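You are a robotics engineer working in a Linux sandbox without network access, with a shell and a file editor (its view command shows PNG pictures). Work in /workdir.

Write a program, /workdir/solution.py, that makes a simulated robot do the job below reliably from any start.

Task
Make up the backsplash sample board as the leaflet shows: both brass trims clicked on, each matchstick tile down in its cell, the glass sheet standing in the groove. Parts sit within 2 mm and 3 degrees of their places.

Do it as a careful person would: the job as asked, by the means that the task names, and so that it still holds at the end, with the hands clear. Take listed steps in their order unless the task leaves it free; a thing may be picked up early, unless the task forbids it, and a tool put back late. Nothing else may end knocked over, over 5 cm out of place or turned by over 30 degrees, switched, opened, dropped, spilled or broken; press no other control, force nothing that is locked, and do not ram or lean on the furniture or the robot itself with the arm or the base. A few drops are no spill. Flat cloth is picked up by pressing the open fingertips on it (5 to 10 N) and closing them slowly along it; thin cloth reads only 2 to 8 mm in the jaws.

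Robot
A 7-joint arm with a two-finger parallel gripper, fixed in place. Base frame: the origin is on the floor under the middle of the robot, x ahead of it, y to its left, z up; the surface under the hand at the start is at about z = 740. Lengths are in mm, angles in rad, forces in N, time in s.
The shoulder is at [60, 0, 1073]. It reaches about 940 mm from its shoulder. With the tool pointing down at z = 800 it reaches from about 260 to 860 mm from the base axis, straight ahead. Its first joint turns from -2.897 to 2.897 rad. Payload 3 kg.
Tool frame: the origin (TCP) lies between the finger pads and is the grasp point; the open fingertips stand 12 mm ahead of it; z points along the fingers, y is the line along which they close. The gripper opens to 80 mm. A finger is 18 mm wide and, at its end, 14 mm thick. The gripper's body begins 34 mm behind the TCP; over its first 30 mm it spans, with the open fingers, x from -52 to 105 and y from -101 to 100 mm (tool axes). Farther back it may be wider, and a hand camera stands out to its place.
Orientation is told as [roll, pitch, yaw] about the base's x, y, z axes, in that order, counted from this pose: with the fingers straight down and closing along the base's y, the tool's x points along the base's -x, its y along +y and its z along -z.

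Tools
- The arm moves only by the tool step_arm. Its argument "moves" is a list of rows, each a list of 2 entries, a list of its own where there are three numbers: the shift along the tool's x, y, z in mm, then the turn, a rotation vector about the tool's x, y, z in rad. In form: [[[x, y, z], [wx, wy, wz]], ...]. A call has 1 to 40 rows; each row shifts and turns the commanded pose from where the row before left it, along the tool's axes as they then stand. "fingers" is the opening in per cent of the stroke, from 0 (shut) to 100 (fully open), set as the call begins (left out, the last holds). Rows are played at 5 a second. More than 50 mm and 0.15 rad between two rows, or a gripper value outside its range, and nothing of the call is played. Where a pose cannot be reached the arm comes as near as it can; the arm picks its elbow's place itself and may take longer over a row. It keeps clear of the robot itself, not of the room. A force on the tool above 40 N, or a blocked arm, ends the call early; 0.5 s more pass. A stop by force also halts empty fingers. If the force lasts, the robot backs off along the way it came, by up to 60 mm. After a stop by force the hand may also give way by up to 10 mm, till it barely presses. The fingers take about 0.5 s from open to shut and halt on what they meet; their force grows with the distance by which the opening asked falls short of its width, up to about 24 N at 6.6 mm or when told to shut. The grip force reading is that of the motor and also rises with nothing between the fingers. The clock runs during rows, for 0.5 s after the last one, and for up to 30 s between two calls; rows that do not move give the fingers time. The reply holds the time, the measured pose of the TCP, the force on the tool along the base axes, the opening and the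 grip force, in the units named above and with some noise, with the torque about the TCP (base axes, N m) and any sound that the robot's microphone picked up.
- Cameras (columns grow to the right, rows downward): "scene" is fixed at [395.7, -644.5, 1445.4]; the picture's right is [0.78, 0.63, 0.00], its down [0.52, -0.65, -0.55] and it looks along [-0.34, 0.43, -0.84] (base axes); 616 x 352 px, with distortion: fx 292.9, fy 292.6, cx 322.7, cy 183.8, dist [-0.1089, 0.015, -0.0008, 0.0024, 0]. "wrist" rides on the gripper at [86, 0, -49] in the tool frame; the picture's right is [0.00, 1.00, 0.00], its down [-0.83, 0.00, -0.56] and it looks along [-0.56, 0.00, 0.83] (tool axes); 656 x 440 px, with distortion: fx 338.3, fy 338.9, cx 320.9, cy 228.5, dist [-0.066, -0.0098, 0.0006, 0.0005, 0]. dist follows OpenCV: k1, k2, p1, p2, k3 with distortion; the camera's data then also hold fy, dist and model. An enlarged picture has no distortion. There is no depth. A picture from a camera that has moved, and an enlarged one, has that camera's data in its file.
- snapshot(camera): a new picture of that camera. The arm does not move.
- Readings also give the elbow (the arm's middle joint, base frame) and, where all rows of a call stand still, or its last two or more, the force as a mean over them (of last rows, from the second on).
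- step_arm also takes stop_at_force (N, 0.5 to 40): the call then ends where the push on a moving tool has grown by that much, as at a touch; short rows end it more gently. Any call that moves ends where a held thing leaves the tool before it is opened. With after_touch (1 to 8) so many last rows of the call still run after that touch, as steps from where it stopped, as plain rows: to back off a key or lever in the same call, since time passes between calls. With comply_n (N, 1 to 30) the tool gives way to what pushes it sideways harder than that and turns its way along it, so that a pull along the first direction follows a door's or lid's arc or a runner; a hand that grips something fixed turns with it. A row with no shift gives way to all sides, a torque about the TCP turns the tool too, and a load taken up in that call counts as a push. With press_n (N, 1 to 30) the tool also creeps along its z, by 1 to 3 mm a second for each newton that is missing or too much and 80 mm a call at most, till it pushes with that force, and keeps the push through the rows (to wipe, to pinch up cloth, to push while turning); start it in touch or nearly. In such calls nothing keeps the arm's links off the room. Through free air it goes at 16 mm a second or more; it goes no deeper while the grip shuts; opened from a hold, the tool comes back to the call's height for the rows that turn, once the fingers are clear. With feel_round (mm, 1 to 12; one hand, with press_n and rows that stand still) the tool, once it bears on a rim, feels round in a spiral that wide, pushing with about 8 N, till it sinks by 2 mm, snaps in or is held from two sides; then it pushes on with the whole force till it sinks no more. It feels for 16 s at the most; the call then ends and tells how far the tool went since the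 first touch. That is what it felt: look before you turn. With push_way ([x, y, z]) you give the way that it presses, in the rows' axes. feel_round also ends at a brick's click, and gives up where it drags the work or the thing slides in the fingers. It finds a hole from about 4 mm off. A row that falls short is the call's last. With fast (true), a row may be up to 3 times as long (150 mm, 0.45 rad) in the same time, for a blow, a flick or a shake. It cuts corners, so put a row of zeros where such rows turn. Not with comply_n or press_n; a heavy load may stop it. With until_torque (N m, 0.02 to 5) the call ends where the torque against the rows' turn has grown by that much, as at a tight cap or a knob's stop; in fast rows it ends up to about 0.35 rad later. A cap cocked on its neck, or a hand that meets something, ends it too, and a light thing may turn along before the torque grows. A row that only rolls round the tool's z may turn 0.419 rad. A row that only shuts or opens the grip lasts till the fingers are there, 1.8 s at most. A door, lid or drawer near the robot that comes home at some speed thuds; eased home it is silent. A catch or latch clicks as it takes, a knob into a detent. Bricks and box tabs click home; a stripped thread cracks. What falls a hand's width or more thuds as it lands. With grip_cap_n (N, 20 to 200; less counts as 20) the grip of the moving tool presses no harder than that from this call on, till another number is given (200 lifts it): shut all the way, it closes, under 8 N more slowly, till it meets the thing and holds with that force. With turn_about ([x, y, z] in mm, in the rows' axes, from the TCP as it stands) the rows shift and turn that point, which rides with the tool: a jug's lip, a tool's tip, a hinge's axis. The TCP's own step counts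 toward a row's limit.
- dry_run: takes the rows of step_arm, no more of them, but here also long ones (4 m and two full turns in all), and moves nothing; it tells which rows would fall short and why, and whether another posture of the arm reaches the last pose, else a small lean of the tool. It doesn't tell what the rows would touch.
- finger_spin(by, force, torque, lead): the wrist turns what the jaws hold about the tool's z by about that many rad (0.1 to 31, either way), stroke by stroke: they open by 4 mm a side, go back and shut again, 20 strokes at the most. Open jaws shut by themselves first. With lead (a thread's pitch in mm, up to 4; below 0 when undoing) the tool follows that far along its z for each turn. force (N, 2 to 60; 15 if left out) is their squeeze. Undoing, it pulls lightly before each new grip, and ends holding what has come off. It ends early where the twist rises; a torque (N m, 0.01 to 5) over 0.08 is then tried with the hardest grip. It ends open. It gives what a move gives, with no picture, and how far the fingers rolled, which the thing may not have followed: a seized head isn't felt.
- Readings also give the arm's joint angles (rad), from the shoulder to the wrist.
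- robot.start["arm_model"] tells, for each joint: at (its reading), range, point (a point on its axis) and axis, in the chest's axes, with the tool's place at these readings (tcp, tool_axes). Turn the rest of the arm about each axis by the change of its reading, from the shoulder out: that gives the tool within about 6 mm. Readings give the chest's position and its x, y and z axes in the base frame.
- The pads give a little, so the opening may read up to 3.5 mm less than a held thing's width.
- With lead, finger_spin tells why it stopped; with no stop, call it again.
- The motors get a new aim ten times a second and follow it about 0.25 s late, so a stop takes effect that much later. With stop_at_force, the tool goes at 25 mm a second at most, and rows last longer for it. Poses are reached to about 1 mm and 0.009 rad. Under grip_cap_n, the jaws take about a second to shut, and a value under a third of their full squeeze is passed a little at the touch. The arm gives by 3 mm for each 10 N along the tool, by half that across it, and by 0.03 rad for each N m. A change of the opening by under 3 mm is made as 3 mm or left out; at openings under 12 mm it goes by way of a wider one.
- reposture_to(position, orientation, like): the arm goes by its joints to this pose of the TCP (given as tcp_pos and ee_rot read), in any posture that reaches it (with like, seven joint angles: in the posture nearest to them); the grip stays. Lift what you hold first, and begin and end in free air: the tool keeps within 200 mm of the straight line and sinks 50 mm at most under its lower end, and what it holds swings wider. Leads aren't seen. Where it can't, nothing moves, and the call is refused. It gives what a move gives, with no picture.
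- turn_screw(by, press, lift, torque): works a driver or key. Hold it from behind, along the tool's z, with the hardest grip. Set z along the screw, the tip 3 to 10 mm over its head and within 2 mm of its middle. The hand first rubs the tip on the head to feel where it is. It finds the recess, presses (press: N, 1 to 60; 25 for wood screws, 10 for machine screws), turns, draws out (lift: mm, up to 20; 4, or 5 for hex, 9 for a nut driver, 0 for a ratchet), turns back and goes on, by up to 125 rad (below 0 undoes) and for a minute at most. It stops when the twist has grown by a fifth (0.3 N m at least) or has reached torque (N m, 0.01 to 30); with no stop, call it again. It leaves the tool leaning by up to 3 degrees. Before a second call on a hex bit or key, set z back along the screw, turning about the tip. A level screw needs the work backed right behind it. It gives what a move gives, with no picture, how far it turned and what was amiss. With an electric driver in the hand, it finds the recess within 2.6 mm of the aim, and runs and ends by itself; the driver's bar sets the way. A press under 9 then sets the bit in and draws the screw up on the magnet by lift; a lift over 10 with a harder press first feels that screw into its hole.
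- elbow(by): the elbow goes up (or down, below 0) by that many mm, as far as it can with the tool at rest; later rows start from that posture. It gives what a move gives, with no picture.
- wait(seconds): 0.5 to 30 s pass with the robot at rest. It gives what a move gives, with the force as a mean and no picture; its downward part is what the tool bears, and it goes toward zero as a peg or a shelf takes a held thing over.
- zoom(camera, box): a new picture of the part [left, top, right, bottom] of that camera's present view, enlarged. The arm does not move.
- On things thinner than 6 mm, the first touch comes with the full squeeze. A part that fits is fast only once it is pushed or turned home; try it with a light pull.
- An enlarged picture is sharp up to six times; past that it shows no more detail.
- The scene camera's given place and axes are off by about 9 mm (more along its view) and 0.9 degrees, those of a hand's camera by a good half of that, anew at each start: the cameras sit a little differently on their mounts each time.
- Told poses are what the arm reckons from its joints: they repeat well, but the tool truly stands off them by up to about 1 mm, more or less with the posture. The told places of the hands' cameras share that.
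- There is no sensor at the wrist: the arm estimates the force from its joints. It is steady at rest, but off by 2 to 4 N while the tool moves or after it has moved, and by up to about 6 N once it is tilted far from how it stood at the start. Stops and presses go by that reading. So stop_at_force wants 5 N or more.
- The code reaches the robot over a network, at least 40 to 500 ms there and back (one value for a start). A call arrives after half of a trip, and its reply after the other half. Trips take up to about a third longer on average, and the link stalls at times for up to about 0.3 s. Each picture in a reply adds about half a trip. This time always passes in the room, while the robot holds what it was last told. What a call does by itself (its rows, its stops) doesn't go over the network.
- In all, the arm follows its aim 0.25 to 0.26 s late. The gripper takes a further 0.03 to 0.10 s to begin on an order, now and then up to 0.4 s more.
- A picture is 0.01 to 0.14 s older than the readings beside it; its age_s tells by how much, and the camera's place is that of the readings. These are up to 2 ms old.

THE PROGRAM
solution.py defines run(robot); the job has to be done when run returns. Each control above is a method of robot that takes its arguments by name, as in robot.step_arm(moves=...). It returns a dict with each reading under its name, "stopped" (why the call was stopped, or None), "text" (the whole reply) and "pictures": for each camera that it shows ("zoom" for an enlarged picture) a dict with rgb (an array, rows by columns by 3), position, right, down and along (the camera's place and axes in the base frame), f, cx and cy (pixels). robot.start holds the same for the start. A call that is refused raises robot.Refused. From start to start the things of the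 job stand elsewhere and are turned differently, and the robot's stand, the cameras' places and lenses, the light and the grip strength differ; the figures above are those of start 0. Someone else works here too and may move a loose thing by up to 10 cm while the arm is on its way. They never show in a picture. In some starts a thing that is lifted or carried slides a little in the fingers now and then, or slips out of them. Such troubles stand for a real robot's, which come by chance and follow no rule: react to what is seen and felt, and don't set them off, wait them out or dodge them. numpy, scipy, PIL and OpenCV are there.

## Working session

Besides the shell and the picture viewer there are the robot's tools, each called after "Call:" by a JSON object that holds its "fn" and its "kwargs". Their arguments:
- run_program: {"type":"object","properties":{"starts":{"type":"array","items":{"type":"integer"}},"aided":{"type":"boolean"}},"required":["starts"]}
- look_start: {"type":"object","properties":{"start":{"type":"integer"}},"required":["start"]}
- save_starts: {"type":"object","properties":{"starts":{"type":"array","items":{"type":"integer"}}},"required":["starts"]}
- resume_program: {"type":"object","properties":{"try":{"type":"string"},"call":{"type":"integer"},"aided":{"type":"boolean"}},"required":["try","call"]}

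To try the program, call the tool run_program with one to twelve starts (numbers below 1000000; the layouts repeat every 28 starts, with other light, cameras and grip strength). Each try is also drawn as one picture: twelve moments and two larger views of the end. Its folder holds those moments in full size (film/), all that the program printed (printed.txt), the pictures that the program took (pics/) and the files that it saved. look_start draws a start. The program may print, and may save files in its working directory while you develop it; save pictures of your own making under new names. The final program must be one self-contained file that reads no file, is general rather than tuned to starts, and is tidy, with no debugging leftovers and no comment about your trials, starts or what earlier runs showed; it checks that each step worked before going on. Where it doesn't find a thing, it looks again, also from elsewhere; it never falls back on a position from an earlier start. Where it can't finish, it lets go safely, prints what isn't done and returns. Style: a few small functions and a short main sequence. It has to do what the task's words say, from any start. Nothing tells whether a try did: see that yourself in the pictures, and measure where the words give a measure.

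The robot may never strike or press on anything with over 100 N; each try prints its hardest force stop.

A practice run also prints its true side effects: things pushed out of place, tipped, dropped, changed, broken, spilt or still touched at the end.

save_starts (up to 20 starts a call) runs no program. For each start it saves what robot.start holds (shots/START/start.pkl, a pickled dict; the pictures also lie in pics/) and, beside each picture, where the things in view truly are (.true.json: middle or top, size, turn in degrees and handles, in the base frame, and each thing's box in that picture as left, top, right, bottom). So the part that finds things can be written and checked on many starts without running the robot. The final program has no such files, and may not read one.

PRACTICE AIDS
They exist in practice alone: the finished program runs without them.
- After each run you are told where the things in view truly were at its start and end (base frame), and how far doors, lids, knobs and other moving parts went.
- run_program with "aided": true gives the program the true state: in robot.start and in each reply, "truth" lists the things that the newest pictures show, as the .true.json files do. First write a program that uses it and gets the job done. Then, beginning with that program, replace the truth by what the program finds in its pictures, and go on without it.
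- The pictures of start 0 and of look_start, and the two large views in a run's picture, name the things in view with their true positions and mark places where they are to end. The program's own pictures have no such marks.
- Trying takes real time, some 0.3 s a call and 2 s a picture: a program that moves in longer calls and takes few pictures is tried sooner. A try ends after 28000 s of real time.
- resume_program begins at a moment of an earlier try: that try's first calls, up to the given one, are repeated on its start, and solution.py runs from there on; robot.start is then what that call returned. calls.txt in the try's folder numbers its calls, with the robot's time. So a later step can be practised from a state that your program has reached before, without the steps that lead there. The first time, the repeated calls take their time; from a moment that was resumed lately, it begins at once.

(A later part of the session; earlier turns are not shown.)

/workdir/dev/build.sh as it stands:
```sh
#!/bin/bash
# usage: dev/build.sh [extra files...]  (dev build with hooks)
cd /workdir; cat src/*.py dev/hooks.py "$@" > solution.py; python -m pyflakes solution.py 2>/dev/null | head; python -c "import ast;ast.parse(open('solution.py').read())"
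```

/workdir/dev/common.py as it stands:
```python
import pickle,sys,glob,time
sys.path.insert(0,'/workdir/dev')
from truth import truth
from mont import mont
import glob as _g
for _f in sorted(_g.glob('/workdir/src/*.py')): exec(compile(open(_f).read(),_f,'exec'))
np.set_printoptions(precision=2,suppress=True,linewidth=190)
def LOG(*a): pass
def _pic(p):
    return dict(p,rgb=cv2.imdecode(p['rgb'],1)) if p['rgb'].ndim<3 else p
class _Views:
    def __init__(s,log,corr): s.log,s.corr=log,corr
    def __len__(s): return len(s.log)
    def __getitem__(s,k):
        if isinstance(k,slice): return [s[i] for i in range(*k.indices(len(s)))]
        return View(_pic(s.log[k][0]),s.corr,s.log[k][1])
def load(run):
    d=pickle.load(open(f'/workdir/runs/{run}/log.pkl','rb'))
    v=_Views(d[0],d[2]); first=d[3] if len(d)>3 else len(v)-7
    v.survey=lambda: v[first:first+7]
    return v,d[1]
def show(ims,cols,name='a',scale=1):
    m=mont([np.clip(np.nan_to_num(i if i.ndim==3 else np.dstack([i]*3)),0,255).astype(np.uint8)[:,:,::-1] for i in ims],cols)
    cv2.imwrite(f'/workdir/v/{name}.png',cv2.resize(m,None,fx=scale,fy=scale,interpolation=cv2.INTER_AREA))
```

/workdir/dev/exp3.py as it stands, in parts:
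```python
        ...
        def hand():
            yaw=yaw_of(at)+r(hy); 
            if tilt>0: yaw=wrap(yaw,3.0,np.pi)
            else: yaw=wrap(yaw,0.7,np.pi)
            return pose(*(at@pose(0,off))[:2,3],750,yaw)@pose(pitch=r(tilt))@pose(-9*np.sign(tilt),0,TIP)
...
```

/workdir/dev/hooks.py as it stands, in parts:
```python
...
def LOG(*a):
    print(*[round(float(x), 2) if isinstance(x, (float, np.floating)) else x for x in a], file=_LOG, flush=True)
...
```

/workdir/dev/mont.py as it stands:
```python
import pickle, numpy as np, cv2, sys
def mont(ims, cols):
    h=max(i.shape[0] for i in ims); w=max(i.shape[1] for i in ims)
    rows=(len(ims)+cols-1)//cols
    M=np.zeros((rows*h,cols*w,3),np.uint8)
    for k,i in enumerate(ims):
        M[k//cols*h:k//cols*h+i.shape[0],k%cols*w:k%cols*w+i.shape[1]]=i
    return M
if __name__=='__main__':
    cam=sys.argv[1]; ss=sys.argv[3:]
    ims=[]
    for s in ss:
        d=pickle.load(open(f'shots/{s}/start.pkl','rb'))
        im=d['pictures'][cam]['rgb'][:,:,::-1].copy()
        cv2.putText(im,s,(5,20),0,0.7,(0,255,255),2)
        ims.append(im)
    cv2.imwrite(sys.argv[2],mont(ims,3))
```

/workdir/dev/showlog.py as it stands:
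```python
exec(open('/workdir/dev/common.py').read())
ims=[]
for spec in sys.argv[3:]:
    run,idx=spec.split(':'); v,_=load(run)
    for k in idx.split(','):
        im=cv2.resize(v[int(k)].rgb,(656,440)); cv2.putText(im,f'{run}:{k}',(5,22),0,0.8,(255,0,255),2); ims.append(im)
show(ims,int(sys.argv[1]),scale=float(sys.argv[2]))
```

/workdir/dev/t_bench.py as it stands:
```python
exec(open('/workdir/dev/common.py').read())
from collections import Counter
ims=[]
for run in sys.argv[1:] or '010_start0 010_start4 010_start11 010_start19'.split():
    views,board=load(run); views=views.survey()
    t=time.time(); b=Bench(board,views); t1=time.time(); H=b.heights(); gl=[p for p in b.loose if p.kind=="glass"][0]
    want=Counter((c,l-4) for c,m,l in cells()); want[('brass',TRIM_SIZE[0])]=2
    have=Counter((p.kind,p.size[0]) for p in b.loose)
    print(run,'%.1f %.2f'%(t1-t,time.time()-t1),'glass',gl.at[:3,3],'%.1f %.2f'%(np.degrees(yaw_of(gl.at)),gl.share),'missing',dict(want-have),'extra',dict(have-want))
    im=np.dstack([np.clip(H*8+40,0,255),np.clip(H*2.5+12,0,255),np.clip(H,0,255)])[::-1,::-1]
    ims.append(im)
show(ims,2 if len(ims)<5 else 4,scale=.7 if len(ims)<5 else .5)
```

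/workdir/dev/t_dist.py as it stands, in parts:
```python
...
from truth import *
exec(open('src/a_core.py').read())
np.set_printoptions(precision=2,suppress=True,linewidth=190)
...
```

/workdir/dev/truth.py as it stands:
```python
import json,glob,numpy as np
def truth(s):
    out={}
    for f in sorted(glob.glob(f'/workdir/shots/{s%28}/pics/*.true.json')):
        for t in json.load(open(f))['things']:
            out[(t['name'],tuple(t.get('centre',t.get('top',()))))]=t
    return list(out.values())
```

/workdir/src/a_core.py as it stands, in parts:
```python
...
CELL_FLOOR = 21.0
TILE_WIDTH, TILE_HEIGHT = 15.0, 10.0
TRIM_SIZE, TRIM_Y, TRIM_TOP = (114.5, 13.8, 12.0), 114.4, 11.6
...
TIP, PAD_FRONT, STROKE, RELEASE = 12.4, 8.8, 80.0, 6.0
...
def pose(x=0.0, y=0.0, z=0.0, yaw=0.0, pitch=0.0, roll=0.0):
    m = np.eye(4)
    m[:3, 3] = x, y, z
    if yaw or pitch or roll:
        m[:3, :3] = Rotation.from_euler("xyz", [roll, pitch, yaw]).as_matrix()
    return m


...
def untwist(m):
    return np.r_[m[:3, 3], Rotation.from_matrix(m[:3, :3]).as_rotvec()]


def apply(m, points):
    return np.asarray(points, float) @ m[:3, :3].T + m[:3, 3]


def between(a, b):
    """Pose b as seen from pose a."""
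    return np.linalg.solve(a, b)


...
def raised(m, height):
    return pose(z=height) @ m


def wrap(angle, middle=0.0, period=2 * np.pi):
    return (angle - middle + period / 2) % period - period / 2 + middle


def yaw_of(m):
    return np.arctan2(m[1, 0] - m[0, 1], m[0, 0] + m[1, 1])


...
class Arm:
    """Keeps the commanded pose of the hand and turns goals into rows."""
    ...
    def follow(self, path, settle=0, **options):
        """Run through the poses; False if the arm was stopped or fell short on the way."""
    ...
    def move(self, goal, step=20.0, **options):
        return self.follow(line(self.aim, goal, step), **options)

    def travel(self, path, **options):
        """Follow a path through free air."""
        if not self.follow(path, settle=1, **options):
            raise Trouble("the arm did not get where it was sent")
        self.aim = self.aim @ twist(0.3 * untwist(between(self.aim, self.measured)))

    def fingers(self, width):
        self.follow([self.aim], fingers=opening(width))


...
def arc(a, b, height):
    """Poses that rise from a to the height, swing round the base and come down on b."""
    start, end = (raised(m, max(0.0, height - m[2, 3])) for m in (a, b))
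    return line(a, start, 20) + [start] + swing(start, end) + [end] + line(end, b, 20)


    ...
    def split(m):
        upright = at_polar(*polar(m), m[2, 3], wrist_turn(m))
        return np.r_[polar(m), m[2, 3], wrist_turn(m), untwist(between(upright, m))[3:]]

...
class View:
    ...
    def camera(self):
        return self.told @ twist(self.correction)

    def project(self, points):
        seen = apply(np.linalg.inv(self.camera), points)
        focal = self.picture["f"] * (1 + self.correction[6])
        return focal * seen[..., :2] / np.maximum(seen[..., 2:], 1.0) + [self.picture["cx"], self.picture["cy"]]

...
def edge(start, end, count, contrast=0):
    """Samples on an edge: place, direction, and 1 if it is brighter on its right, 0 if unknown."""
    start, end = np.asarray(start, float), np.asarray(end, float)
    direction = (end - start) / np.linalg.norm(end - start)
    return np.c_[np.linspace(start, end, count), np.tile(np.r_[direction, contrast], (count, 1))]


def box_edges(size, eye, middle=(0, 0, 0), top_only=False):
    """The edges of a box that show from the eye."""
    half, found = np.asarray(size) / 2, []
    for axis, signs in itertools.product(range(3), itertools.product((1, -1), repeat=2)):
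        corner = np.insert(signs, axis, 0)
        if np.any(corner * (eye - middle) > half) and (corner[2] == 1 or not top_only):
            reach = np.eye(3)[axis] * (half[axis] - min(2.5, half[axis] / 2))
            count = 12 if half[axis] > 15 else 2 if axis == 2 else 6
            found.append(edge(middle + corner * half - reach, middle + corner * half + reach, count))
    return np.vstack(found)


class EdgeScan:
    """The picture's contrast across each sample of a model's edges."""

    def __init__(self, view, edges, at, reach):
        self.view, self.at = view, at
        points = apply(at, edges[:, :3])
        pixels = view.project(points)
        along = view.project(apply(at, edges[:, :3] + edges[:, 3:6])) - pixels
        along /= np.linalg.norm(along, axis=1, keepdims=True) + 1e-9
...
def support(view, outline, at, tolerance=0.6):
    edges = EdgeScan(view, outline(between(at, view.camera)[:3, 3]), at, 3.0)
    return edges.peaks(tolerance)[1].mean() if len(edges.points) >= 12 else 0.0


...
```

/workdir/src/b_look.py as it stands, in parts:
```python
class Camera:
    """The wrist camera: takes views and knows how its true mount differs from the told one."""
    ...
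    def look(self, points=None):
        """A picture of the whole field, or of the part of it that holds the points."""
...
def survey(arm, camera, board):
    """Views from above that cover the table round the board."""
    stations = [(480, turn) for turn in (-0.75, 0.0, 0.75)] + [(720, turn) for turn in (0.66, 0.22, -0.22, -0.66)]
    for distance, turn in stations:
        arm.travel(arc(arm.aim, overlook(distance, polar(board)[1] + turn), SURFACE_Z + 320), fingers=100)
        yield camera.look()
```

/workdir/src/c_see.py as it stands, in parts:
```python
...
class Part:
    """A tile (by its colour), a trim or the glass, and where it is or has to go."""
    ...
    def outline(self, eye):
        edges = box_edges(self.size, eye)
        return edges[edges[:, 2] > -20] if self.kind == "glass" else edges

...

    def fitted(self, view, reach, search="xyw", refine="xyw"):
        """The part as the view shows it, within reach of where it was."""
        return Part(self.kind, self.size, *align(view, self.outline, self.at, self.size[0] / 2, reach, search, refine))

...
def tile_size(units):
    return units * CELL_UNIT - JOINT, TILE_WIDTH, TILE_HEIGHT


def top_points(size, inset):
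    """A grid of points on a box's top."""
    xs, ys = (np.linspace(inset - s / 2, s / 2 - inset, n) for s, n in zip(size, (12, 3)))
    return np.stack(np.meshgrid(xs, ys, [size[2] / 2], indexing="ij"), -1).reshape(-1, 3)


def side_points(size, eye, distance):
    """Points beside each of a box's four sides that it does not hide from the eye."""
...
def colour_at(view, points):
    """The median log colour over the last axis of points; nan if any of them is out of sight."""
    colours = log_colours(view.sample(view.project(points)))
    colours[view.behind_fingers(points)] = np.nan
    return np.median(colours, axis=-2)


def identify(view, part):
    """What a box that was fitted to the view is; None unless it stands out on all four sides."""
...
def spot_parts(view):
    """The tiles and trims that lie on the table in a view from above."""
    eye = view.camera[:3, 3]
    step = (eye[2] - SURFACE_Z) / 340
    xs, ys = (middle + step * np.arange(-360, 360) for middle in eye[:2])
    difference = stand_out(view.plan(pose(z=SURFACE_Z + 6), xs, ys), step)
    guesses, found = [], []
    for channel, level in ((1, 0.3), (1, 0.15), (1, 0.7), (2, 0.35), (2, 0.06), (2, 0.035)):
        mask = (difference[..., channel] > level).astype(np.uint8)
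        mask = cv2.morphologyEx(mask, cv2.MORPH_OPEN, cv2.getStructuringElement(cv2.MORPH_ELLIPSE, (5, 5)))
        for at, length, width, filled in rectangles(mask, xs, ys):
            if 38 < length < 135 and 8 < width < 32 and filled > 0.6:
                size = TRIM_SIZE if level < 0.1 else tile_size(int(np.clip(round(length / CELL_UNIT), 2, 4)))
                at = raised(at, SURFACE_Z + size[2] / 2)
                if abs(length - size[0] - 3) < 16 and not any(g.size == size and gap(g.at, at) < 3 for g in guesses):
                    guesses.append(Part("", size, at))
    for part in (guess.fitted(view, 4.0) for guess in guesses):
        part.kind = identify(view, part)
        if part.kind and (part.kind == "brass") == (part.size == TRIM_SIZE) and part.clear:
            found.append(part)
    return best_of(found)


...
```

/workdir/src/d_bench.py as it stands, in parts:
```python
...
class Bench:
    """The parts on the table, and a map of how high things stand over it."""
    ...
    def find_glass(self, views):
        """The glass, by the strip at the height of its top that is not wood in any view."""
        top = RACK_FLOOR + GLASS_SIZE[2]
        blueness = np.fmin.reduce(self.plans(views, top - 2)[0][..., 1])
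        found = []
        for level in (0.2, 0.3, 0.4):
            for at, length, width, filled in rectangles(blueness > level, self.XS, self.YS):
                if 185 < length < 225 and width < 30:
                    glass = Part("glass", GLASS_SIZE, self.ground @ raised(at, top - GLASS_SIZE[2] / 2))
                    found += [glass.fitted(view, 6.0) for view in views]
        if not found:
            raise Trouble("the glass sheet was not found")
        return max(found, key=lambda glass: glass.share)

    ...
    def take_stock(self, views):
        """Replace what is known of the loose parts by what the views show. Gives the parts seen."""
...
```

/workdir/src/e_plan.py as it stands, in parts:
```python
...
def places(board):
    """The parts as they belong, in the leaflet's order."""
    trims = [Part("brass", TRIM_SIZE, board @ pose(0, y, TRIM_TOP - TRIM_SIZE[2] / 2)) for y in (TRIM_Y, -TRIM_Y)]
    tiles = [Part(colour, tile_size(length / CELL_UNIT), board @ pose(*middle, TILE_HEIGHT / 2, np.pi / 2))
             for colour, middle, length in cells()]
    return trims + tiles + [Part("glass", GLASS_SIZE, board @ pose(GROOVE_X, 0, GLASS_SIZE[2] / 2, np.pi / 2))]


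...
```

```bash
cd /workdir; grep -v "  view" runs/016_start0/log.txt | cut -c1-420 | tail -n +151; grep -A1 -E "=====" runs/016_start0/log.txt | grep view | awk '{printf "%s:%s ", $2,$4}'; grep view runs/016_start0/log.txt | sed -n '1,18p;$p' | awk '{printf "%s:%s ", $2,$4}'
```

```text
hover (array([-1.28,  0.22, -0.08]), np.float64(1.0))
gripped 15.0 14.1 24.1
in hand [ 1.15  0.05 -1.08 -0.    0.62 -0.  ] 1.0 lean nan
down [ 0.17 -0.13 -0.5 ] 784.12 [1.0, -1.3, 0.9] False
laid [ 0.55  0.47 -0.22] 1.0 0.87 [ 5.51 -0.02  0.  ]
pressed -0.19 [0.6, 0.2, 2.2] 0
===== 16 grey 100.0 call 435
grip [361.31 382.46] 486.89 [0. 0.] 15.0 29.0 turn -1.03
hover (array([ 0.44, -0.2 ,  0.03]), np.float64(0.8))
gripped 15.0 14.1 24.8
in hand [ 0.02  0.08 -0.11 -0.   -0.06  0.  ] 0.93 lean nan
down [ 0.72  0.18 -0.24] 784.01 [0.3, -0.9, 1.0] False
laid [ 1.49 -0.5   0.02] 0.96 0.87 [4.59 0.1  0.02]
pressed -0.03 [-0.1, -0.2, 2.0] 0
===== 17 blue 48.0 call 456
grip [621.3  215.99] 601.42 [0. 0.] 15.0 29.0 turn 0.28
hover (array([-0.12,  0.39, -0.31]), np.float64(0.87))
gripped 15.0 14.1 23.8
in hand [ 2.74 -0.35 -2.85 -0.   -1.81 -0.  ] 1.0 lean nan
down [ 0.07  0.42 -0.14] 784.34 [-0.4, -0.5, 0.9] False
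laid [-0.18  0.37 -0.38] 0.98 1.0 [4.31 1.14 0.  ]
pressed 2.9 [0.9, 0.9, 1.0] 0
===== 18 glass 200.0 call 477
glass [ 622.29 -189.94  793.  ] 0.74
grip [ 622.29 -189.94] 593.51 [0. 0.] 6.0 20.0 turn 0.33
gripped 6.0 5.9 23.7
  EVENT 485 1090.1 None stopped in row 4: the held thing left the tool; the commanded pose is now the measured one [621.5, -189.3, 886.6] 0.0
TROUBLE the arm did not get where it was sent t: 1090.1 | tcp_pos: [621.5, -189.3, 886.6] | ee_rot: [0.002, 0.002, 0.007] | force: [0.5, -0.6, 0.0] | torque: [0.22, -0.1, -0.04] | width: 0.0 | grasp_force: 17.2 | joint angles: [0.454, 0.548, -0.813, 2.033, 0.56, 0.796, -0.702] | elbow: [277.8, 38.9, 1313.0] | joints allow a turn about the tool's z of: [2.967, -3.316] | chest position: [0.1, 0.0, 1072.9] | chest axes:
survey again 0
survey again 1
TROUBLE the arm did not get where it was sent t: 1139.9 | tcp_pos: [463.8, 142.4, 1087.0] | ee_rot: [0.009, 0.488, -2.817] | force: [0.2, -1.4, 1.7] | torque: [0.19, 0.03, -0.15] | width: 80.0 | grasp_force: 0.1 | joint angles: [2.857, 0.721, -2.482, 2.731, 0.728, 0.614, -3.636] | elbow: [-79.1, 93.1, 1354.0] | out of reach, approached as far as the arm can: row 7 (row 7: joint 1, 7 at its end (1 is at the shoulder);
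survey again 0
TROUBLE the arm did not get where it was sent t: 1153.4 | tcp_pos: [460.6, 153.8, 1087.6] | ee_rot: [0.012, 0.489, -2.798] | force: [0.5, -0.6, 2.2] | torque: [0.14, 0.05, -0.12] | width: 80.0 | grasp_force: 0.0 | joint angles: [2.859, 0.73, -2.457, 2.724, 0.744, 0.623, -3.637] | elbow: [-82.0, 96.0, 1351.0] | out of reach, approached as far as the arm can: row 7 (row 7: joint 1, 7 at its end (1 is at the shoulder); 
15:81.1 19:120.6 23:162.2 30:233.6 36:300.2 40:343.0 44:386.6 48:432.9 63:553.6 67:605.1 71:647.9 75:686.8 79:730.0 83:776.6 88:852.0 95:983.5 99:1033.6 103:1076.2 0:3.2 1:7.0 2:10.3 3:15.4 4:19.4 5:26.9 6:30.6 7:35.6 8:42.2 9:46.8 10:51.4 11:55.5 12:59.8 13:64.1 14:68.4 15:81.1 16:89.0 17:100.0 115:1157.9 
```

View /workdir/runs/016_start0/film.png

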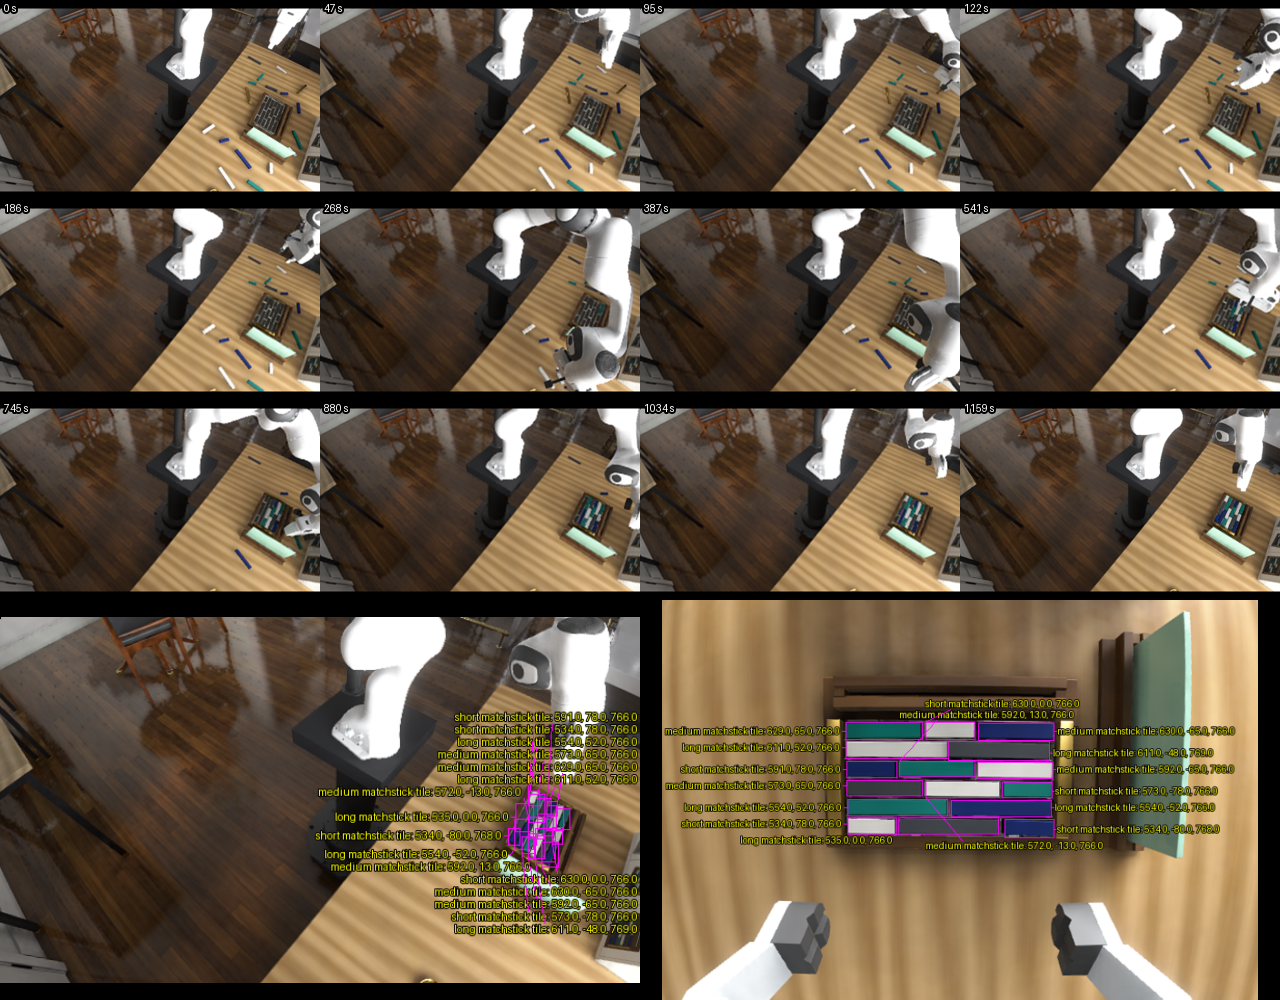

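```bash
cd /workdir; python dev/showlog.py 3 0.8 016_start0:24,25,115,102,105,109
```

```text
(no output)
```

View /workdir/v/a.png

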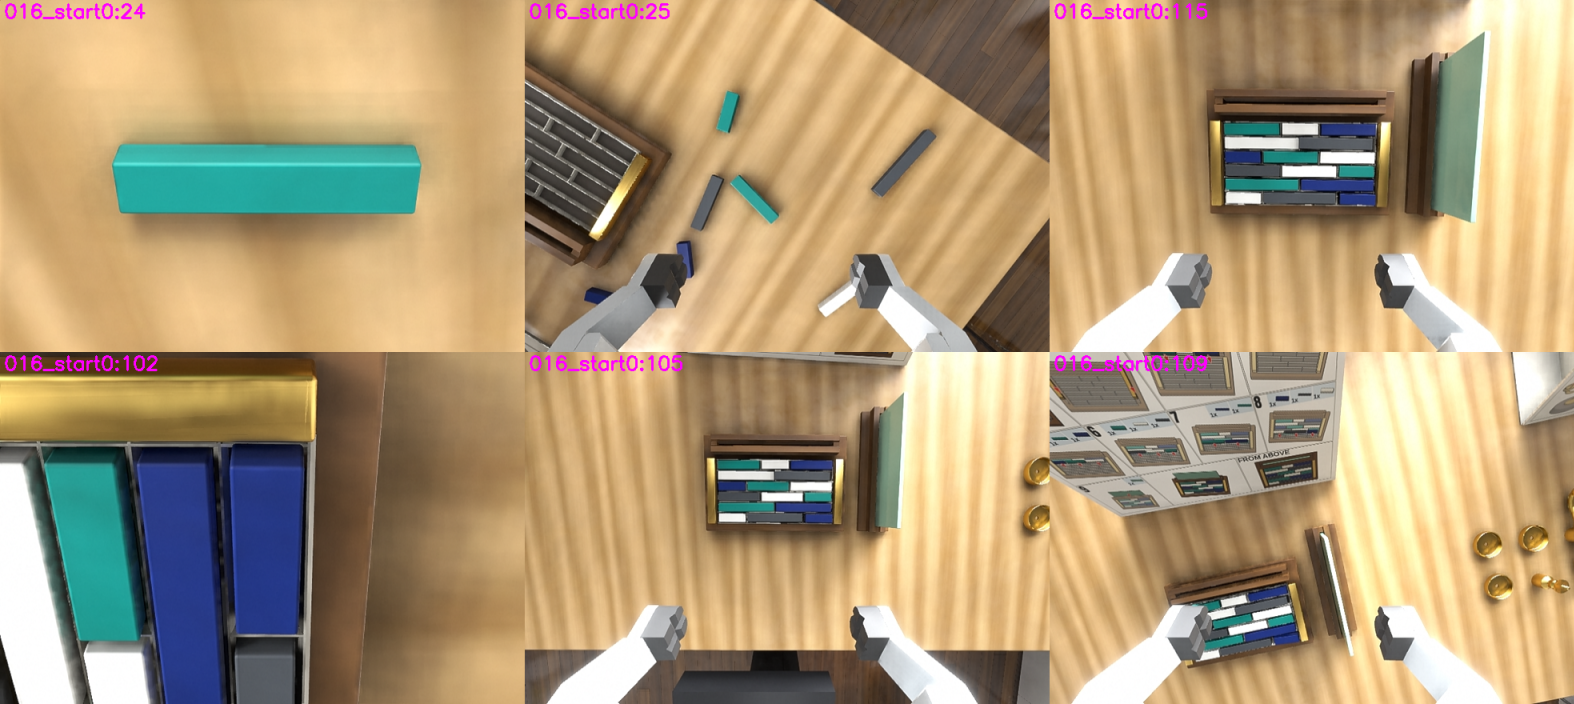

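```bash
cd /workdir; python - <<'E'
p='src/a_core.py'; s=open(p).read()
a=s.index('def box_edges'); b=s.index('class EdgeScan')
s=s[:a]+'''def box_edges(size, eye, rounding):
    """The edges of a box with rounded corners, as they show from the eye."""
    half, found = np.asarray(size) / 2, []
    for axis, signs in itertools.product(range(3), itertools.product((1, -1), repeat=2)):
        corner, way = np.insert(signs, axis, 0), np.eye(3)[axis]
        faces = np.sum(corner * eye > half)
        if faces:
            core = corner * (half - rounding)
            out = corner if faces == 2 else np.cross(way, eye - core)
            middle = core + rounding * out * np.sign(out @ corner) / np.linalg.norm(out)
            reach = way * (half[axis] - min(2.5, half[axis] / 2))
            found.append(edge(middle - reach, middle + reach, 12 if half[axis] > 15 else 2 if axis == 2 else 6))
    return np.vstack(found)


'''+s[b:]
open(p,'w').write(s)
p='src/c_see.py'; s=open(p).read()
s=s.replace('edges = box_edges(self.size, eye)','edges = box_edges(self.size, eye, ROUNDING)')
open(p,'w').write(s)
p='src/a_core.py'; s=open(p).read()
s=s.replace('TILE_WIDTH, TILE_HEIGHT = 15.0, 10.0','TILE_WIDTH, TILE_HEIGHT, ROUNDING = 15.0, 10.0, 1.2')
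open(p,'w').write(s)
E
cat > /tmp/t.py <<'E'
exec(open('/workdir/dev/common.py').read())
import re
views,board=load('016_start0'); G=places(board); L=open('runs/016_start0/log.txt').read().split('\n')
items=[]
for i,l in enumerate(L):
    if l.startswith('====='): k=int(l.split()[1])
    if l.startswith('  view'): v=int(l.split()[1])
    if l.startswith('grip '): m=re.findall(r'\[([^\]]*)\]',l); shift=float(m[1].split()[0]); span=float(l.split(']')[2].split()[0])
    if l.startswith('in hand'): items.append((k,v,shift,span))
ims=[]
for k,v,shift,span in items:
    g=G[k]; view=views[v]; z=g.size[2]/2+TIP-(4.5 if g.kind=='brass' else 5.5); out=[]
    end=span>20
    for ROUNDING in (0.7,1.2,1.7):
        best=None
        for yaw in ((np.pi/2,) if end else (0,np.pi)):
            held=replace(g,at=view.hand@np.linalg.inv(pose(shift,0,z,yaw)))
            seen=held.fitted(view,5.0,*(("xzp", "xyzp") if not end else ("yzr", "yz")))
            d=untwist(between(view.hand,seen.at)@np.linalg.inv(between(view.hand,held.at)))
            if best is None or seen.share>best[0].share+.02: best=seen,d,yaw
        out.append('%s %.2f'%(np.round(best[1][[0,2,4]]*[1,1,57],1),best[0].share))
        if ROUNDING==1.2 and k in (0,6,12,13,17,3):
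            im=view.rgb.copy(); e=best[0].outline(between(best[0].at,view.camera)[:3,3])
            for q in view.project(apply(best[0].at,e[:,:3])): cv2.circle(im,tuple(int(round(c)) for c in q),2,(255,0,0),-1)
            ims.append(cv2.resize(im,None,fx=440/im.shape[0],fy=440/im.shape[0]))
    print(k,g.kind,g.size[0],shift,span,*out)
print([i.shape for i in ims]); show([np.hstack(ims)],1,scale=.6)
E
python /tmp/t.py
```

```text
0 brass 114.5 0.0 13.8 [ 0.1 -2.4 -1.4] 1.00 [-1.3  0.2  0.4] 1.00 [-0.8 -1.2 -1. ] 1.00
1 brass 114.5 0.0 13.8 [ 1.  -1.4 -1.1] 1.00 [ 0.7 -1.  -1. ] 1.00 [ 0.5 -0.9 -1.1] 0.98
2 teal 74.0 0.0 74.0 [ 1.  -0.3 -0.8] 1.00 [ 0.1  0.1 -2.3] 1.00 [-0.5  0.5 -2.3] 1.00
3 white 48.0 0.0 48.0 [ 0.7 -0.2  2.4] 1.00 [-0.9 -0.3 -4.8] 0.92 [-1.6  0.3 -4.8] 0.92
4 blue 74.0 0.0 74.0 [-0.1 -0.1  1.5] 0.96 [-0.  -0.   0.8] 0.87 [ 0.1 -0.  -0. ] 0.77
5 white 100.0 0.0 15.0 [-0.8 -1.2 -0.3] 0.87 [-1.3 -0.7 -0.2] 0.87 [-1.7 -0.4 -0.2] 0.87
6 grey 100.0 -26.0 15.0 [ 1.1 -1.5 -2.2] 0.97 [-0.  -0.7 -1.6] 0.97 [-0.7 -0.2 -1.1] 0.97
7 blue 48.0 0.0 15.0 [-0.1 -0.3  0.3] 1.00 [-0.7  0.2  0.4] 1.00 [-0.9  0.5  0.3] 1.00
8 teal 74.0 0.0 15.0 [ 0.2 -0.6  0.2] 0.98 [ 0.3 -1.2 -0.8] 1.00 [-0.5 -0.4 -0.6] 1.00
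9 white 74.0 0.0 15.0 [0.1 0.3 0.2] 1.00 [-0.4  0.7  0.2] 1.00 [-1.1  1.2  0.2] 1.00
10 grey 74.0 0.0 15.0 [-0.1 -0.5  0.1] 1.00 [-0.5 -0.7 -0.8] 0.98 [-1.  -0.3 -0.7] 1.00
11 white 74.0 0.0 15.0 [0.4 0.3 0.9] 0.96 [ 1.1 -1.1 -0.8] 0.89 [ 0.6 -0.8 -1. ] 0.89
12 teal 48.0 0.0 15.0 [ 1.1 -2.  -1.1] 1.00 [ 0.4 -1.5 -1.3] 1.00 [-1.1 -0.2 -0.7] 1.00
13 teal 100.0 -26.0 15.0 [ 1.4 -1.1  6.2] 0.97 [ 1.8 -1.6  3.5] 1.00 [ 1.  -1.3  5.1] 0.97
14 blue 100.0 0.0 15.0 [ 0.1 -1.2 -0.6] 1.00 [-0.6 -0.5 -0.3] 1.00 [-1.1  0.1 -0.2] 1.00
15 white 48.0 -8.0 15.0 [-0.3  0.2  0.8] 1.00 [-0.9  0.4  0.4] 1.00 [-0.4 -0.4 -1. ] 1.00
16 grey 100.0 0.0 15.0 [-0.6  0.4 -0. ] 1.00 [-1.8  1.9  0.8] 0.98 [-1.6  1.5  0.3] 0.96
17 blue 48.0 0.0 15.0 [ 1.1 -1.8 -1.6] 1.00 [ 0.1 -1.  -1.4] 1.00 [-1.3  0.3 -0.9] 1.00
[(440, 650, 3), (440, 650, 3), (440, 650, 3), (440, 650, 3), (440, 650, 3), (440, 650, 3)]
```

View /workdir/v/a.png

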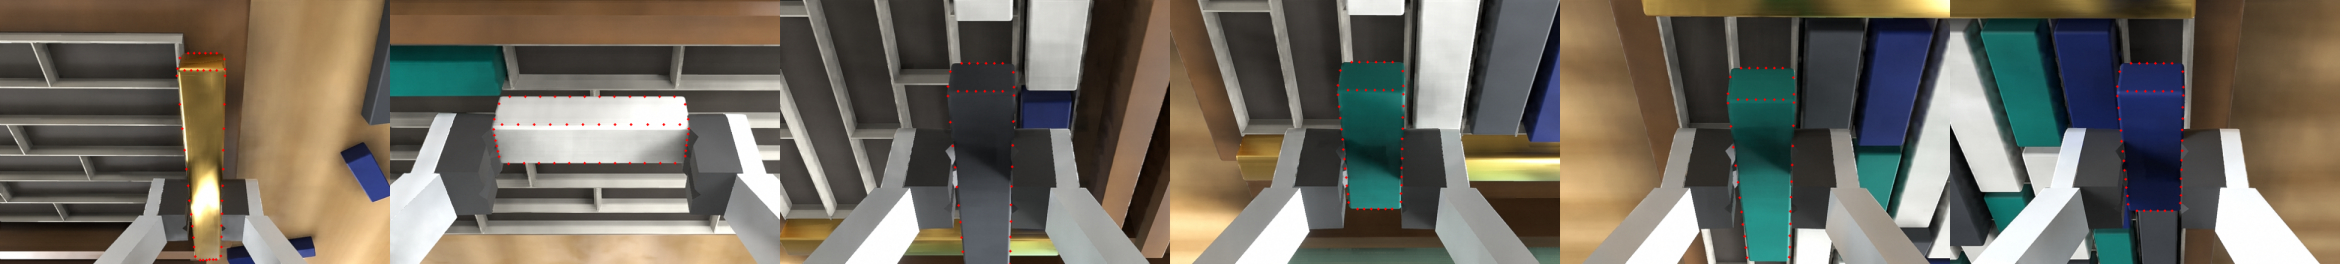

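```bash
cd /workdir; python - <<'E'
p='src/a_core.py'; s=open(p).read()
a=s.index('def box_edges'); b=s.index('class EdgeScan')
s=s[:a]+'''def box_edges(size, eye, rounding):
    """The outline of a box with rounded corners as it shows from the eye; a sharp box's creases too."""
    half, found = np.asarray(size) / 2, []
    for axis, signs in itertools.product(range(3), itertools.product((1, -1), repeat=2)):
        corner, way = np.insert(signs, axis, 0), np.eye(3)[axis]
        faces = np.sum(corner * eye > half)
        if faces == 1 or faces == 2 and not rounding:
            core = corner * (half - rounding)
            out = np.cross(way, eye - core)
            middle = core + rounding * out * np.sign(out @ corner) / np.linalg.norm(out)
            reach = way * (half[axis] - min(2.5, half[axis] / 2))
            found.append(edge(middle - reach, middle + reach, 12 if half[axis] > 15 else 2 if axis == 2 else 8))
    return np.vstack(found)


'''+s[b:]
open(p,'w').write(s)
p='src/c_see.py'; s=open(p).read()
s=s.replace('''        edges = box_edges(self.size, eye, ROUNDING)
        return edges[edges[:, 2] > -20] if self.kind == "glass" else edges
''','''        edges = box_edges(self.size, eye, 0.0 if self.kind == "glass" else ROUNDING)
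        return edges[edges[:, 2] > -20]
''')
open(p,'w').write(s)
E
cat > /tmp/t.py <<'E'
exec(open('/workdir/dev/common.py').read())
import re
views,board=load('016_start0'); G=places(board); L=open('runs/016_start0/log.txt').read().split('\n')
items=[]
for i,l in enumerate(L):
    if l.startswith('====='): k=int(l.split()[1])
    if l.startswith('  view'): v=int(l.split()[1])
    if l.startswith('grip '): m=re.findall(r'\[([^\]]*)\]',l); shift=float(m[1].split()[0]); span=float(l.split(']')[2].split()[0])
    if l.startswith('in hand'): items.append((k,v,shift,span))
for k,v,shift,span in items:
    g=G[k]; view=views[v]; z=g.size[2]/2+TIP-(4.5 if g.kind=='brass' else 5.5); out=[]
    end=span>20
    held=replace(g,at=view.hand@np.linalg.inv(pose(shift,0,z,np.pi/2 if end else 0)))
    for ROUNDING,full in ((0.6,0),(0.9,0),(1.2,0),(0.9,1)):
        seen=held.fitted(view,5.0*full,"yzr" if end else "xzp",("xyzr" if end else "xyzp") if full else "xy")
        d=untwist(between(view.hand,seen.at)@np.linalg.inv(between(view.hand,held.at)))
        out.append('%s %.2f/%.2f'%(np.round(d[[0,1,2,4]]*[1,1,1,57],1)[:4 if full else 2],seen.share,support(view,seen.outline,seen.at,.3)))
    print(k,g.kind[:3],g.size[0],span,*out)
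E
python /tmp/t.py; python dev/t_bench.py 016_start0 010_start4 010_start11 010_start19
```

```text
0 bra 114.5 13.8 [-1.   0.2] 0.82/0.77 [0.1 0.1] 0.77/0.66 [0.  0.1] 0.77/0.68 [ 4.2  0.2 -1.   1.6] 0.93/0.86
1 bra 114.5 13.8 [0.4 0.2] 1.00/0.89 [0.4 0.1] 1.00/0.93 [0.3 0.1] 1.00/0.86 [ 0.6  0.1 -0.4 -0.4] 1.00/0.93
2 tea 74.0 74.0 [ 0.9 -0.1] 1.00/0.80 [ 0.8 -0.1] 1.00/1.00 [ 0.8 -0.1] 0.98/0.95 [ 1.  -0.1 -0.2 -0.3] 1.00/1.00
3 whi 48.0 48.0 [-0.2  0.1] 1.00/0.91 [-0.2  0.1] 1.00/0.95 [-0.3  0.1] 1.00/0.98 [-0.1  0.1 -0.4 -1.5] 1.00/0.98
4 blu 74.0 74.0 [-0.6  0.2] 1.00/0.75 [-0.6  0.4] 1.00/0.84 [-0.8  0.4] 0.98/0.73 [-0.7  0.1 -0.6 -3.4] 1.00/0.91
5 whi 100.0 15.0 [-1.5  0.1] 1.00/0.86 [-1.6  0.1] 1.00/0.82 [-1.1  0. ] 1.00/0.70 [-1.1 -0.  -0.9 -0.2] 1.00/0.91
6 gre 100.0 15.0 [-0.5 -0. ] 0.97/0.83 [-0.6 -0.1] 0.97/0.81 [-0.8 -0.1] 0.97/0.81 [ 0.4 -0.1 -1.  -1.6] 0.97/0.87
7 blu 48.0 15.0 [-0.6  0.1] 0.91/0.89 [-0.7  0.1] 0.91/0.86 [-0.7  0. ] 0.91/0.86 [ 0.8 -0.2 -1.5 -1.2] 1.00/0.82
8 tea 74.0 15.0 [-0.3  0.1] 0.95/0.73 [-0.5  0.1] 0.98/0.75 [-0.8  0. ] 0.98/0.93 [ 0.3 -0.  -1.  -0.4] 1.00/0.95
9 whi 74.0 15.0 [0.4 0.1] 0.98/0.91 [0.3 0.1] 0.98/0.93 [0.2 0.1] 1.00/0.73 [ 0.   0.1  0.3 -0. ] 0.98/0.91
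10 gre 74.0 15.0 [-1.3  0.1] 0.86/0.64 [-1.   0.1] 0.89/0.75 [-1.  0.] 0.93/0.80 [-1.7 -0.1  2.6 -7.8] 0.89/0.73
11 whi 74.0 15.0 [0.3 0.1] 0.98/0.80 [0.2 0. ] 0.98/0.91 [ 0.1 -0. ] 0.98/0.89 [ 1.2 -0.2 -1.1 -0.5] 1.00/0.86
12 tea 48.0 15.0 [-1.   0.2] 0.95/0.61 [-1.2  0.1] 0.95/0.77 [-1.3  0.1] 0.93/0.82 [ 1.1 -0.2 -2.2 -1.6] 1.00/0.86
13 tea 100.0 15.0 [ 1.1 -0.1] 0.83/0.70 [ 0.9 -0.1] 0.90/0.73 [ 0.8 -0. ] 0.84/0.68 [ 1.8  0.  -1.7  5.6] 1.00/0.89
14 blu 100.0 15.0 [-0.7  0.1] 1.00/0.82 [-0.8  0. ] 1.00/0.95 [-0.9  0. ] 1.00/0.95 [-0.5  0.  -0.4 -0. ] 1.00/0.95
15 whi 48.0 15.0 [-0.3  0.1] 1.00/0.73 [-0.5  0. ] 1.00/0.86 [-0.5  0. ] 1.00/0.84 [ 0.  -0.  -0.4 -0. ] 1.00/0.84
16 gre 100.0 15.0 [-0.2  0. ] 0.95/0.82 [-0.4  0. ] 0.93/0.70 [-0.5  0.1] 0.86/0.70 [-1.6  0.4  1.7  0.9] 0.95/0.80
17 blu 48.0 15.0 [-0.6  0. ] 0.95/0.89 [-0.7 -0. ] 0.98/0.89 [-0.8 -0.1] 0.98/0.75 [ 0.4 -0.2 -1.1 -1.1] 1.00/0.89
016_start0 5.0 0.01 glass [ 624.27 -195.79  793.  ] 5.3 0.93 missing {} extra {('grey', 48.0): 1, ('glass', 200.0): 1}
010_start4 4.3 0.01 glass [ 563.75 -180.04  793.  ] 0.3 1.00 missing {} extra {('glass', 200.0): 1}
010_start11 3.7 0.01 glass [682.49 348.63 793.  ] 43.2 1.00 missing {} extra {('glass', 200.0): 1}
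010_start19 4.7 0.01 glass [678.45 -98.31 793.  ] -4.2 0.87 missing {} extra {('glass', 200.0): 1}
```

```bash
cd /workdir; python - <<'E'
p='src/a_core.py'; s=open(p).read()
s=s.replace('''def box_edges(size, eye, rounding):
    """The outline of a box with rounded corners as it shows from the eye; a sharp box's creases too."""''','''def box_edges(size, eye, rounding, creases):
    """The outline of a box with rounded corners as it shows from the eye, with or without its creases."""''')
s=s.replace('if faces == 1 or faces == 2 and not rounding:','if faces == 1 or faces == 2 and creases:').replace('out = np.cross(way, eye - core)','out = np.cross(way, eye - core) if faces == 1 else corner')
s=s.replace('15.0, 10.0, 1.2','15.0, 10.0, 0.9')
open(p,'w').write(s)
p='src/c_see.py'; s=open(p).read()
s=s.replace('0.0 if self.kind == "glass" else ROUNDING)','0.0 if self.kind == "glass" else ROUNDING, self.kind in ("glass", "brass"))')
s=s.replace('''    def fitted(self, view, reach, search="xyw", refine="xyw"):''','''    def fitted(self, view, reach, search="xyw", refine="xyw"):''')
s=s.replace('''    for part in (guess.fitted(view, 4.0) for guess in guesses):
        part.kind = identify(view, part)
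        if part.kind and (part.kind == "brass") == (part.size == TRIM_SIZE) and part.clear:
            found.append(part)''','''    for part in (guess.fitted(view, 4.0) for guess in guesses):
        part.kind = identify(view, part)
        if part.kind and (part.kind == "brass") == (part.size == TRIM_SIZE) and part.clear:
            found.append(part)''')
s=s.replace('guesses.append(Part("", size, at))','guesses.append(Part("brass" if size == TRIM_SIZE else "tile", size, at))')
open(p,'w').write(s)
p='src/d_bench.py'; s=open(p).read()
s=s.replace('return max(found, key=lambda glass: glass.share)','return max(found, key=lambda glass: sum(support(view, glass.outline, glass.at, 1.5) for view in views))')
open(p,'w').write(s)
E
python dev/t_bench.py 016_start0 010_start19; python /tmp/t.py | head -2
cat > /tmp/t2.py <<'E'
exec(open('/workdir/dev/common.py').read())
views,board=load('016_start0'); b=Bench(board,views.survey())
for k in (23,25,26,30,36,40,44,48):
    v=views[k]; seen=b.take_stock([v]); print(k,[(p.at[:2,3].round(),round(p.share,2)) for p in b.loose if p.kind=='teal' and p.size[0]==74])
v=views[25]; p=Part('teal',tile_size(3),pose(503,250,745,np.radians(60)))
best=max((replace(p,at=p.at@pose(yaw=w)).fitted(v,6) for w in np.arange(0,3.1,.15)),key=lambda q:q.share); print(best.at[:2,3],np.degrees(yaw_of(best.at)),best.share,identify(v,best))
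e=between(best.at,v.camera)[:3,3]; top = colour_at(v, apply(best.at, top_points(p.size, 3.0))); sides = colour_at(v, apply(best.at, side_points(p.size, e, 5.0))); print(top,sides)
E
python /tmp/t2.py
```

```text
016_start0 5.4 0.01 glass [ 622.82 -190.27  793.  ] 0.2 0.78 missing {} extra {('grey', 48.0): 1, ('glass', 200.0): 1}
010_start19 4.6 0.01 glass [679.14 -97.86 793.  ] -4.2 0.86 missing {} extra {('glass', 200.0): 1}
0 bra 114.5 13.8 [-1.   0.2] 0.83/0.81 [-1.   0.2] 0.98/0.83 [-1.1  0.1] 1.00/0.94 [ 0.1 -0.1 -2.6 -1.6] 1.00/0.92
1 bra 114.5 13.8 [0.5 0.2] 0.98/0.90 [0.4 0.1] 1.00/0.94 [0.4 0.1] 1.00/0.87 [0.3 0.2 0.2 0.1] 1.00/0.92
23 [(array([451., 247.]), np.float64(0.65)), (array([ 662., -378.]), np.float64(1.0))]
25 [(array([501., 250.]), np.float64(0.7)), (array([ 662., -378.]), np.float64(1.0))]
26 [(array([ 664., -380.]), np.float64(0.85)), (array([501., 250.]), np.float64(0.7))]
30 [(array([501., 250.]), np.float64(0.7))]
36 [(array([501., 250.]), np.float64(0.7))]
40 [(array([501., 250.]), np.float64(0.7))]
44 [(array([501., 250.]), np.float64(0.7))]
48 [(array([501., 250.]), np.float64(0.7))]
[501.19 249.87] 77.35881571610608 0.7045454545454546 teal
[4.77 0.99 0.74] [[ 5.14 -0.49 -0.03]
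 [ 4.91 -0.48 -0.03]
 [ 4.63 -0.52 -0.04]
 [ 5.1  -0.47 -0.02]]
```

```bash
cd /workdir; cat > dev/exp5.py <<'E'

def things(robot, name):
    T=robot.snapshot(camera='wrist')['truth']
    T=T['things'] if isinstance(T,dict) else T
    return [t for t in T if name in t['name']]
def _run(robot):
    arm=Arm(robot); camera=Camera(arm); r=np.radians
    def q(tag): LOG(tag,arm.reading['t'],arm.reading['joint angles'],arm.reading['elbow'],arm.reading['tcp_pos'])
    arm.travel(arc(arm.aim,pose(560,-100,900,2.8),900)); q('turned')
    arm.reading=robot.elbow(by=60); q('elbow'); LOG(arm.reading['text'][-200:])
    arm.travel(arc(arm.aim,pose(560,-100,900,0),900)); q('back')
    arm.reading=robot.elbow(by=60); q('elbow')
    g=pose(621.5,-190.5,812.4,0.01); h=pose(665.8,0,848.4,np.pi/2)
    for k in range(8):
        arm.travel(arc(arm.aim,raised(g,50),900),fingers=25); arm.move(g,step=10,settle=1); arm.fingers(0)
        if arm.width<3: LOG('no glass'); break
        ok=True
        for tag,goal in (('up',raised(g,36)),('over',h),('back',raised(g,36))):
            ok=arm.move(goal,step=25,settle=1)
            t=things(robot,'glass')
            LOG(k,tag,ok,arm.width,arm.reading['force'],[(np.round(between(arm.measured,pose(*x['centre']))[:3,3],1),x['tilt']) for x in t])
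            if not ok: break
        if k<2 or not ok: camera.look()
        if ok: arm.move(g,step=4,stop_at_force=6)
        arm.fingers(20); arm.move(raised(arm.aim,60))
    at=pose(451,246,745,r(81))
    for k in range(10):
        G=pose(0,0,11.9)
        arm.travel(arc(arm.aim,raised(at@G,70),900 if k==0 else 0),fingers=36)
        t=min(things(robot,'tile'),key=lambda t:np.hypot(*(np.array(t['centre'][:2])-at[:2,3]))); at=pose(*t['centre'],wrap(r(t['yaw']),0.7,np.pi))
        arm.move(raised(at@G,20)); arm.move(at@G,step=10,settle=1); arm.fingers(0)
        if arm.width<3: LOG('no tile'); arm.move(raised(arm.aim,60)); continue
        ok=arm.follow(arc(arm.aim,pose(400,50,810,0),810),settle=1)
        t=min(things(robot,'tile'),key=lambda t:np.hypot(*(np.array(t['centre'][:2])-arm.aim[:2,3])))
        LOG(k,'tile',ok,np.round(between(arm.measured,pose(*t['centre']))[:3,3],1),t['tilt'],t['centre'])
        if ok: ok=arm.follow(arc(arm.aim,at@G,810),settle=1)
        if not ok: at=pose(*arm.aim[:2,3],745)
        arm.fingers(25); arm.move(raised(arm.aim,40))
E
dev/build.sh dev/exp5.py
```

```text
(no output)
```

Call:
{"fn": "run_program", "kwargs": {"starts": [0], "aided": true}}

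```text
start 0: the program ran to its end; ended at 418 s after 202 calls; force stops 0; side effects: none; picture: runs/017_start0/film.png
truly, at the start (base frame, mm): medium matchstick tile middle [451.0, 246.0, 745.0], turned 81.0 degrees; short matchstick tile middle [690.0, -265.0, 745.0], turned 112.0 degrees; medium matchstick tile middle [722.0, 166.0, 745.0], turned 106.0 degrees; long matchstick tile middle [541.0, -422.0, 745.0], turned -23.0 degrees; long matchstick tile middle [361.0, 382.0, 745.0], turned 173.0 degrees; short matchstick tile middle [620.0, 216.0, 745.0], turned -143.0 degrees; medium matchstick tile middle [661.0, -379.0, 745.0], turned -1.0 degrees; medium matchstick tile middle [362.0, -273.0, 745.0], turned -108.0 degrees; medium matchstick tile middle [539.0, 200.0, 745.0], turned -171.0 degrees; medium matchstick tile middle [547.0, 418.0, 745.0], turned 162.0 degrees; short matchstick tile middle [427.0, 163.0, 745.0], turned 16.0 degrees; long matchstick tile middle [761.0, -44.0, 745.0], turned -49.0 degrees; long matchstick tile middle [565.0, -303.0, 745.0], turned -22.0 degrees; short matchstick tile middle [753.0, -127.0, 745.0], turned -21.0 degrees; long matchstick tile middle [749.0, -424.0, 745.0], turned 15.0 degrees; short matchstick tile middle [453.0, -278.0, 745.0], turned 51.0 degrees
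truly, at the end (base frame, mm): medium matchstick tile middle [444.0, 248.0, 745.0], turned 81.0 degrees; short matchstick tile middle [690.0, -265.0, 745.0], turned 112.0 degrees; medium matchstick tile middle [722.0, 166.0, 745.0], turned 106.0 degrees; long matchstick tile middle [541.0, -422.0, 745.0], turned -23.0 degrees; long matchstick tile middle [361.0, 382.0, 745.0], turned 173.0 degrees; short matchstick tile middle [620.0, 216.0, 745.0], turned -143.0 degrees; medium matchstick tile middle [661.0, -379.0, 745.0], turned -1.0 degrees; medium matchstick tile middle [362.0, -273.0, 745.0], turned -108.0 degrees; medium matchstick tile middle [539.0, 200.0, 745.0], turned -171.0 degrees; medium matchstick tile middle [547.0, 418.0, 745.0], turned 162.0 degrees; short matchstick tile middle [427.0, 163.0, 745.0], turned 16.0 degrees; long matchstick tile middle [761.0, -44.0, 745.0], turned -49.0 degrees; long matchstick tile middle [565.0, -303.0, 745.0], turned -22.0 degrees; short matchstick tile middle [753.0, -127.0, 745.0], turned -21.0 degrees; long matchstick tile middle [749.0, -424.0, 745.0], turned 15.0 degrees; short matchstick tile middle [453.0, -278.0, 745.0], turned 51.0 degrees
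```

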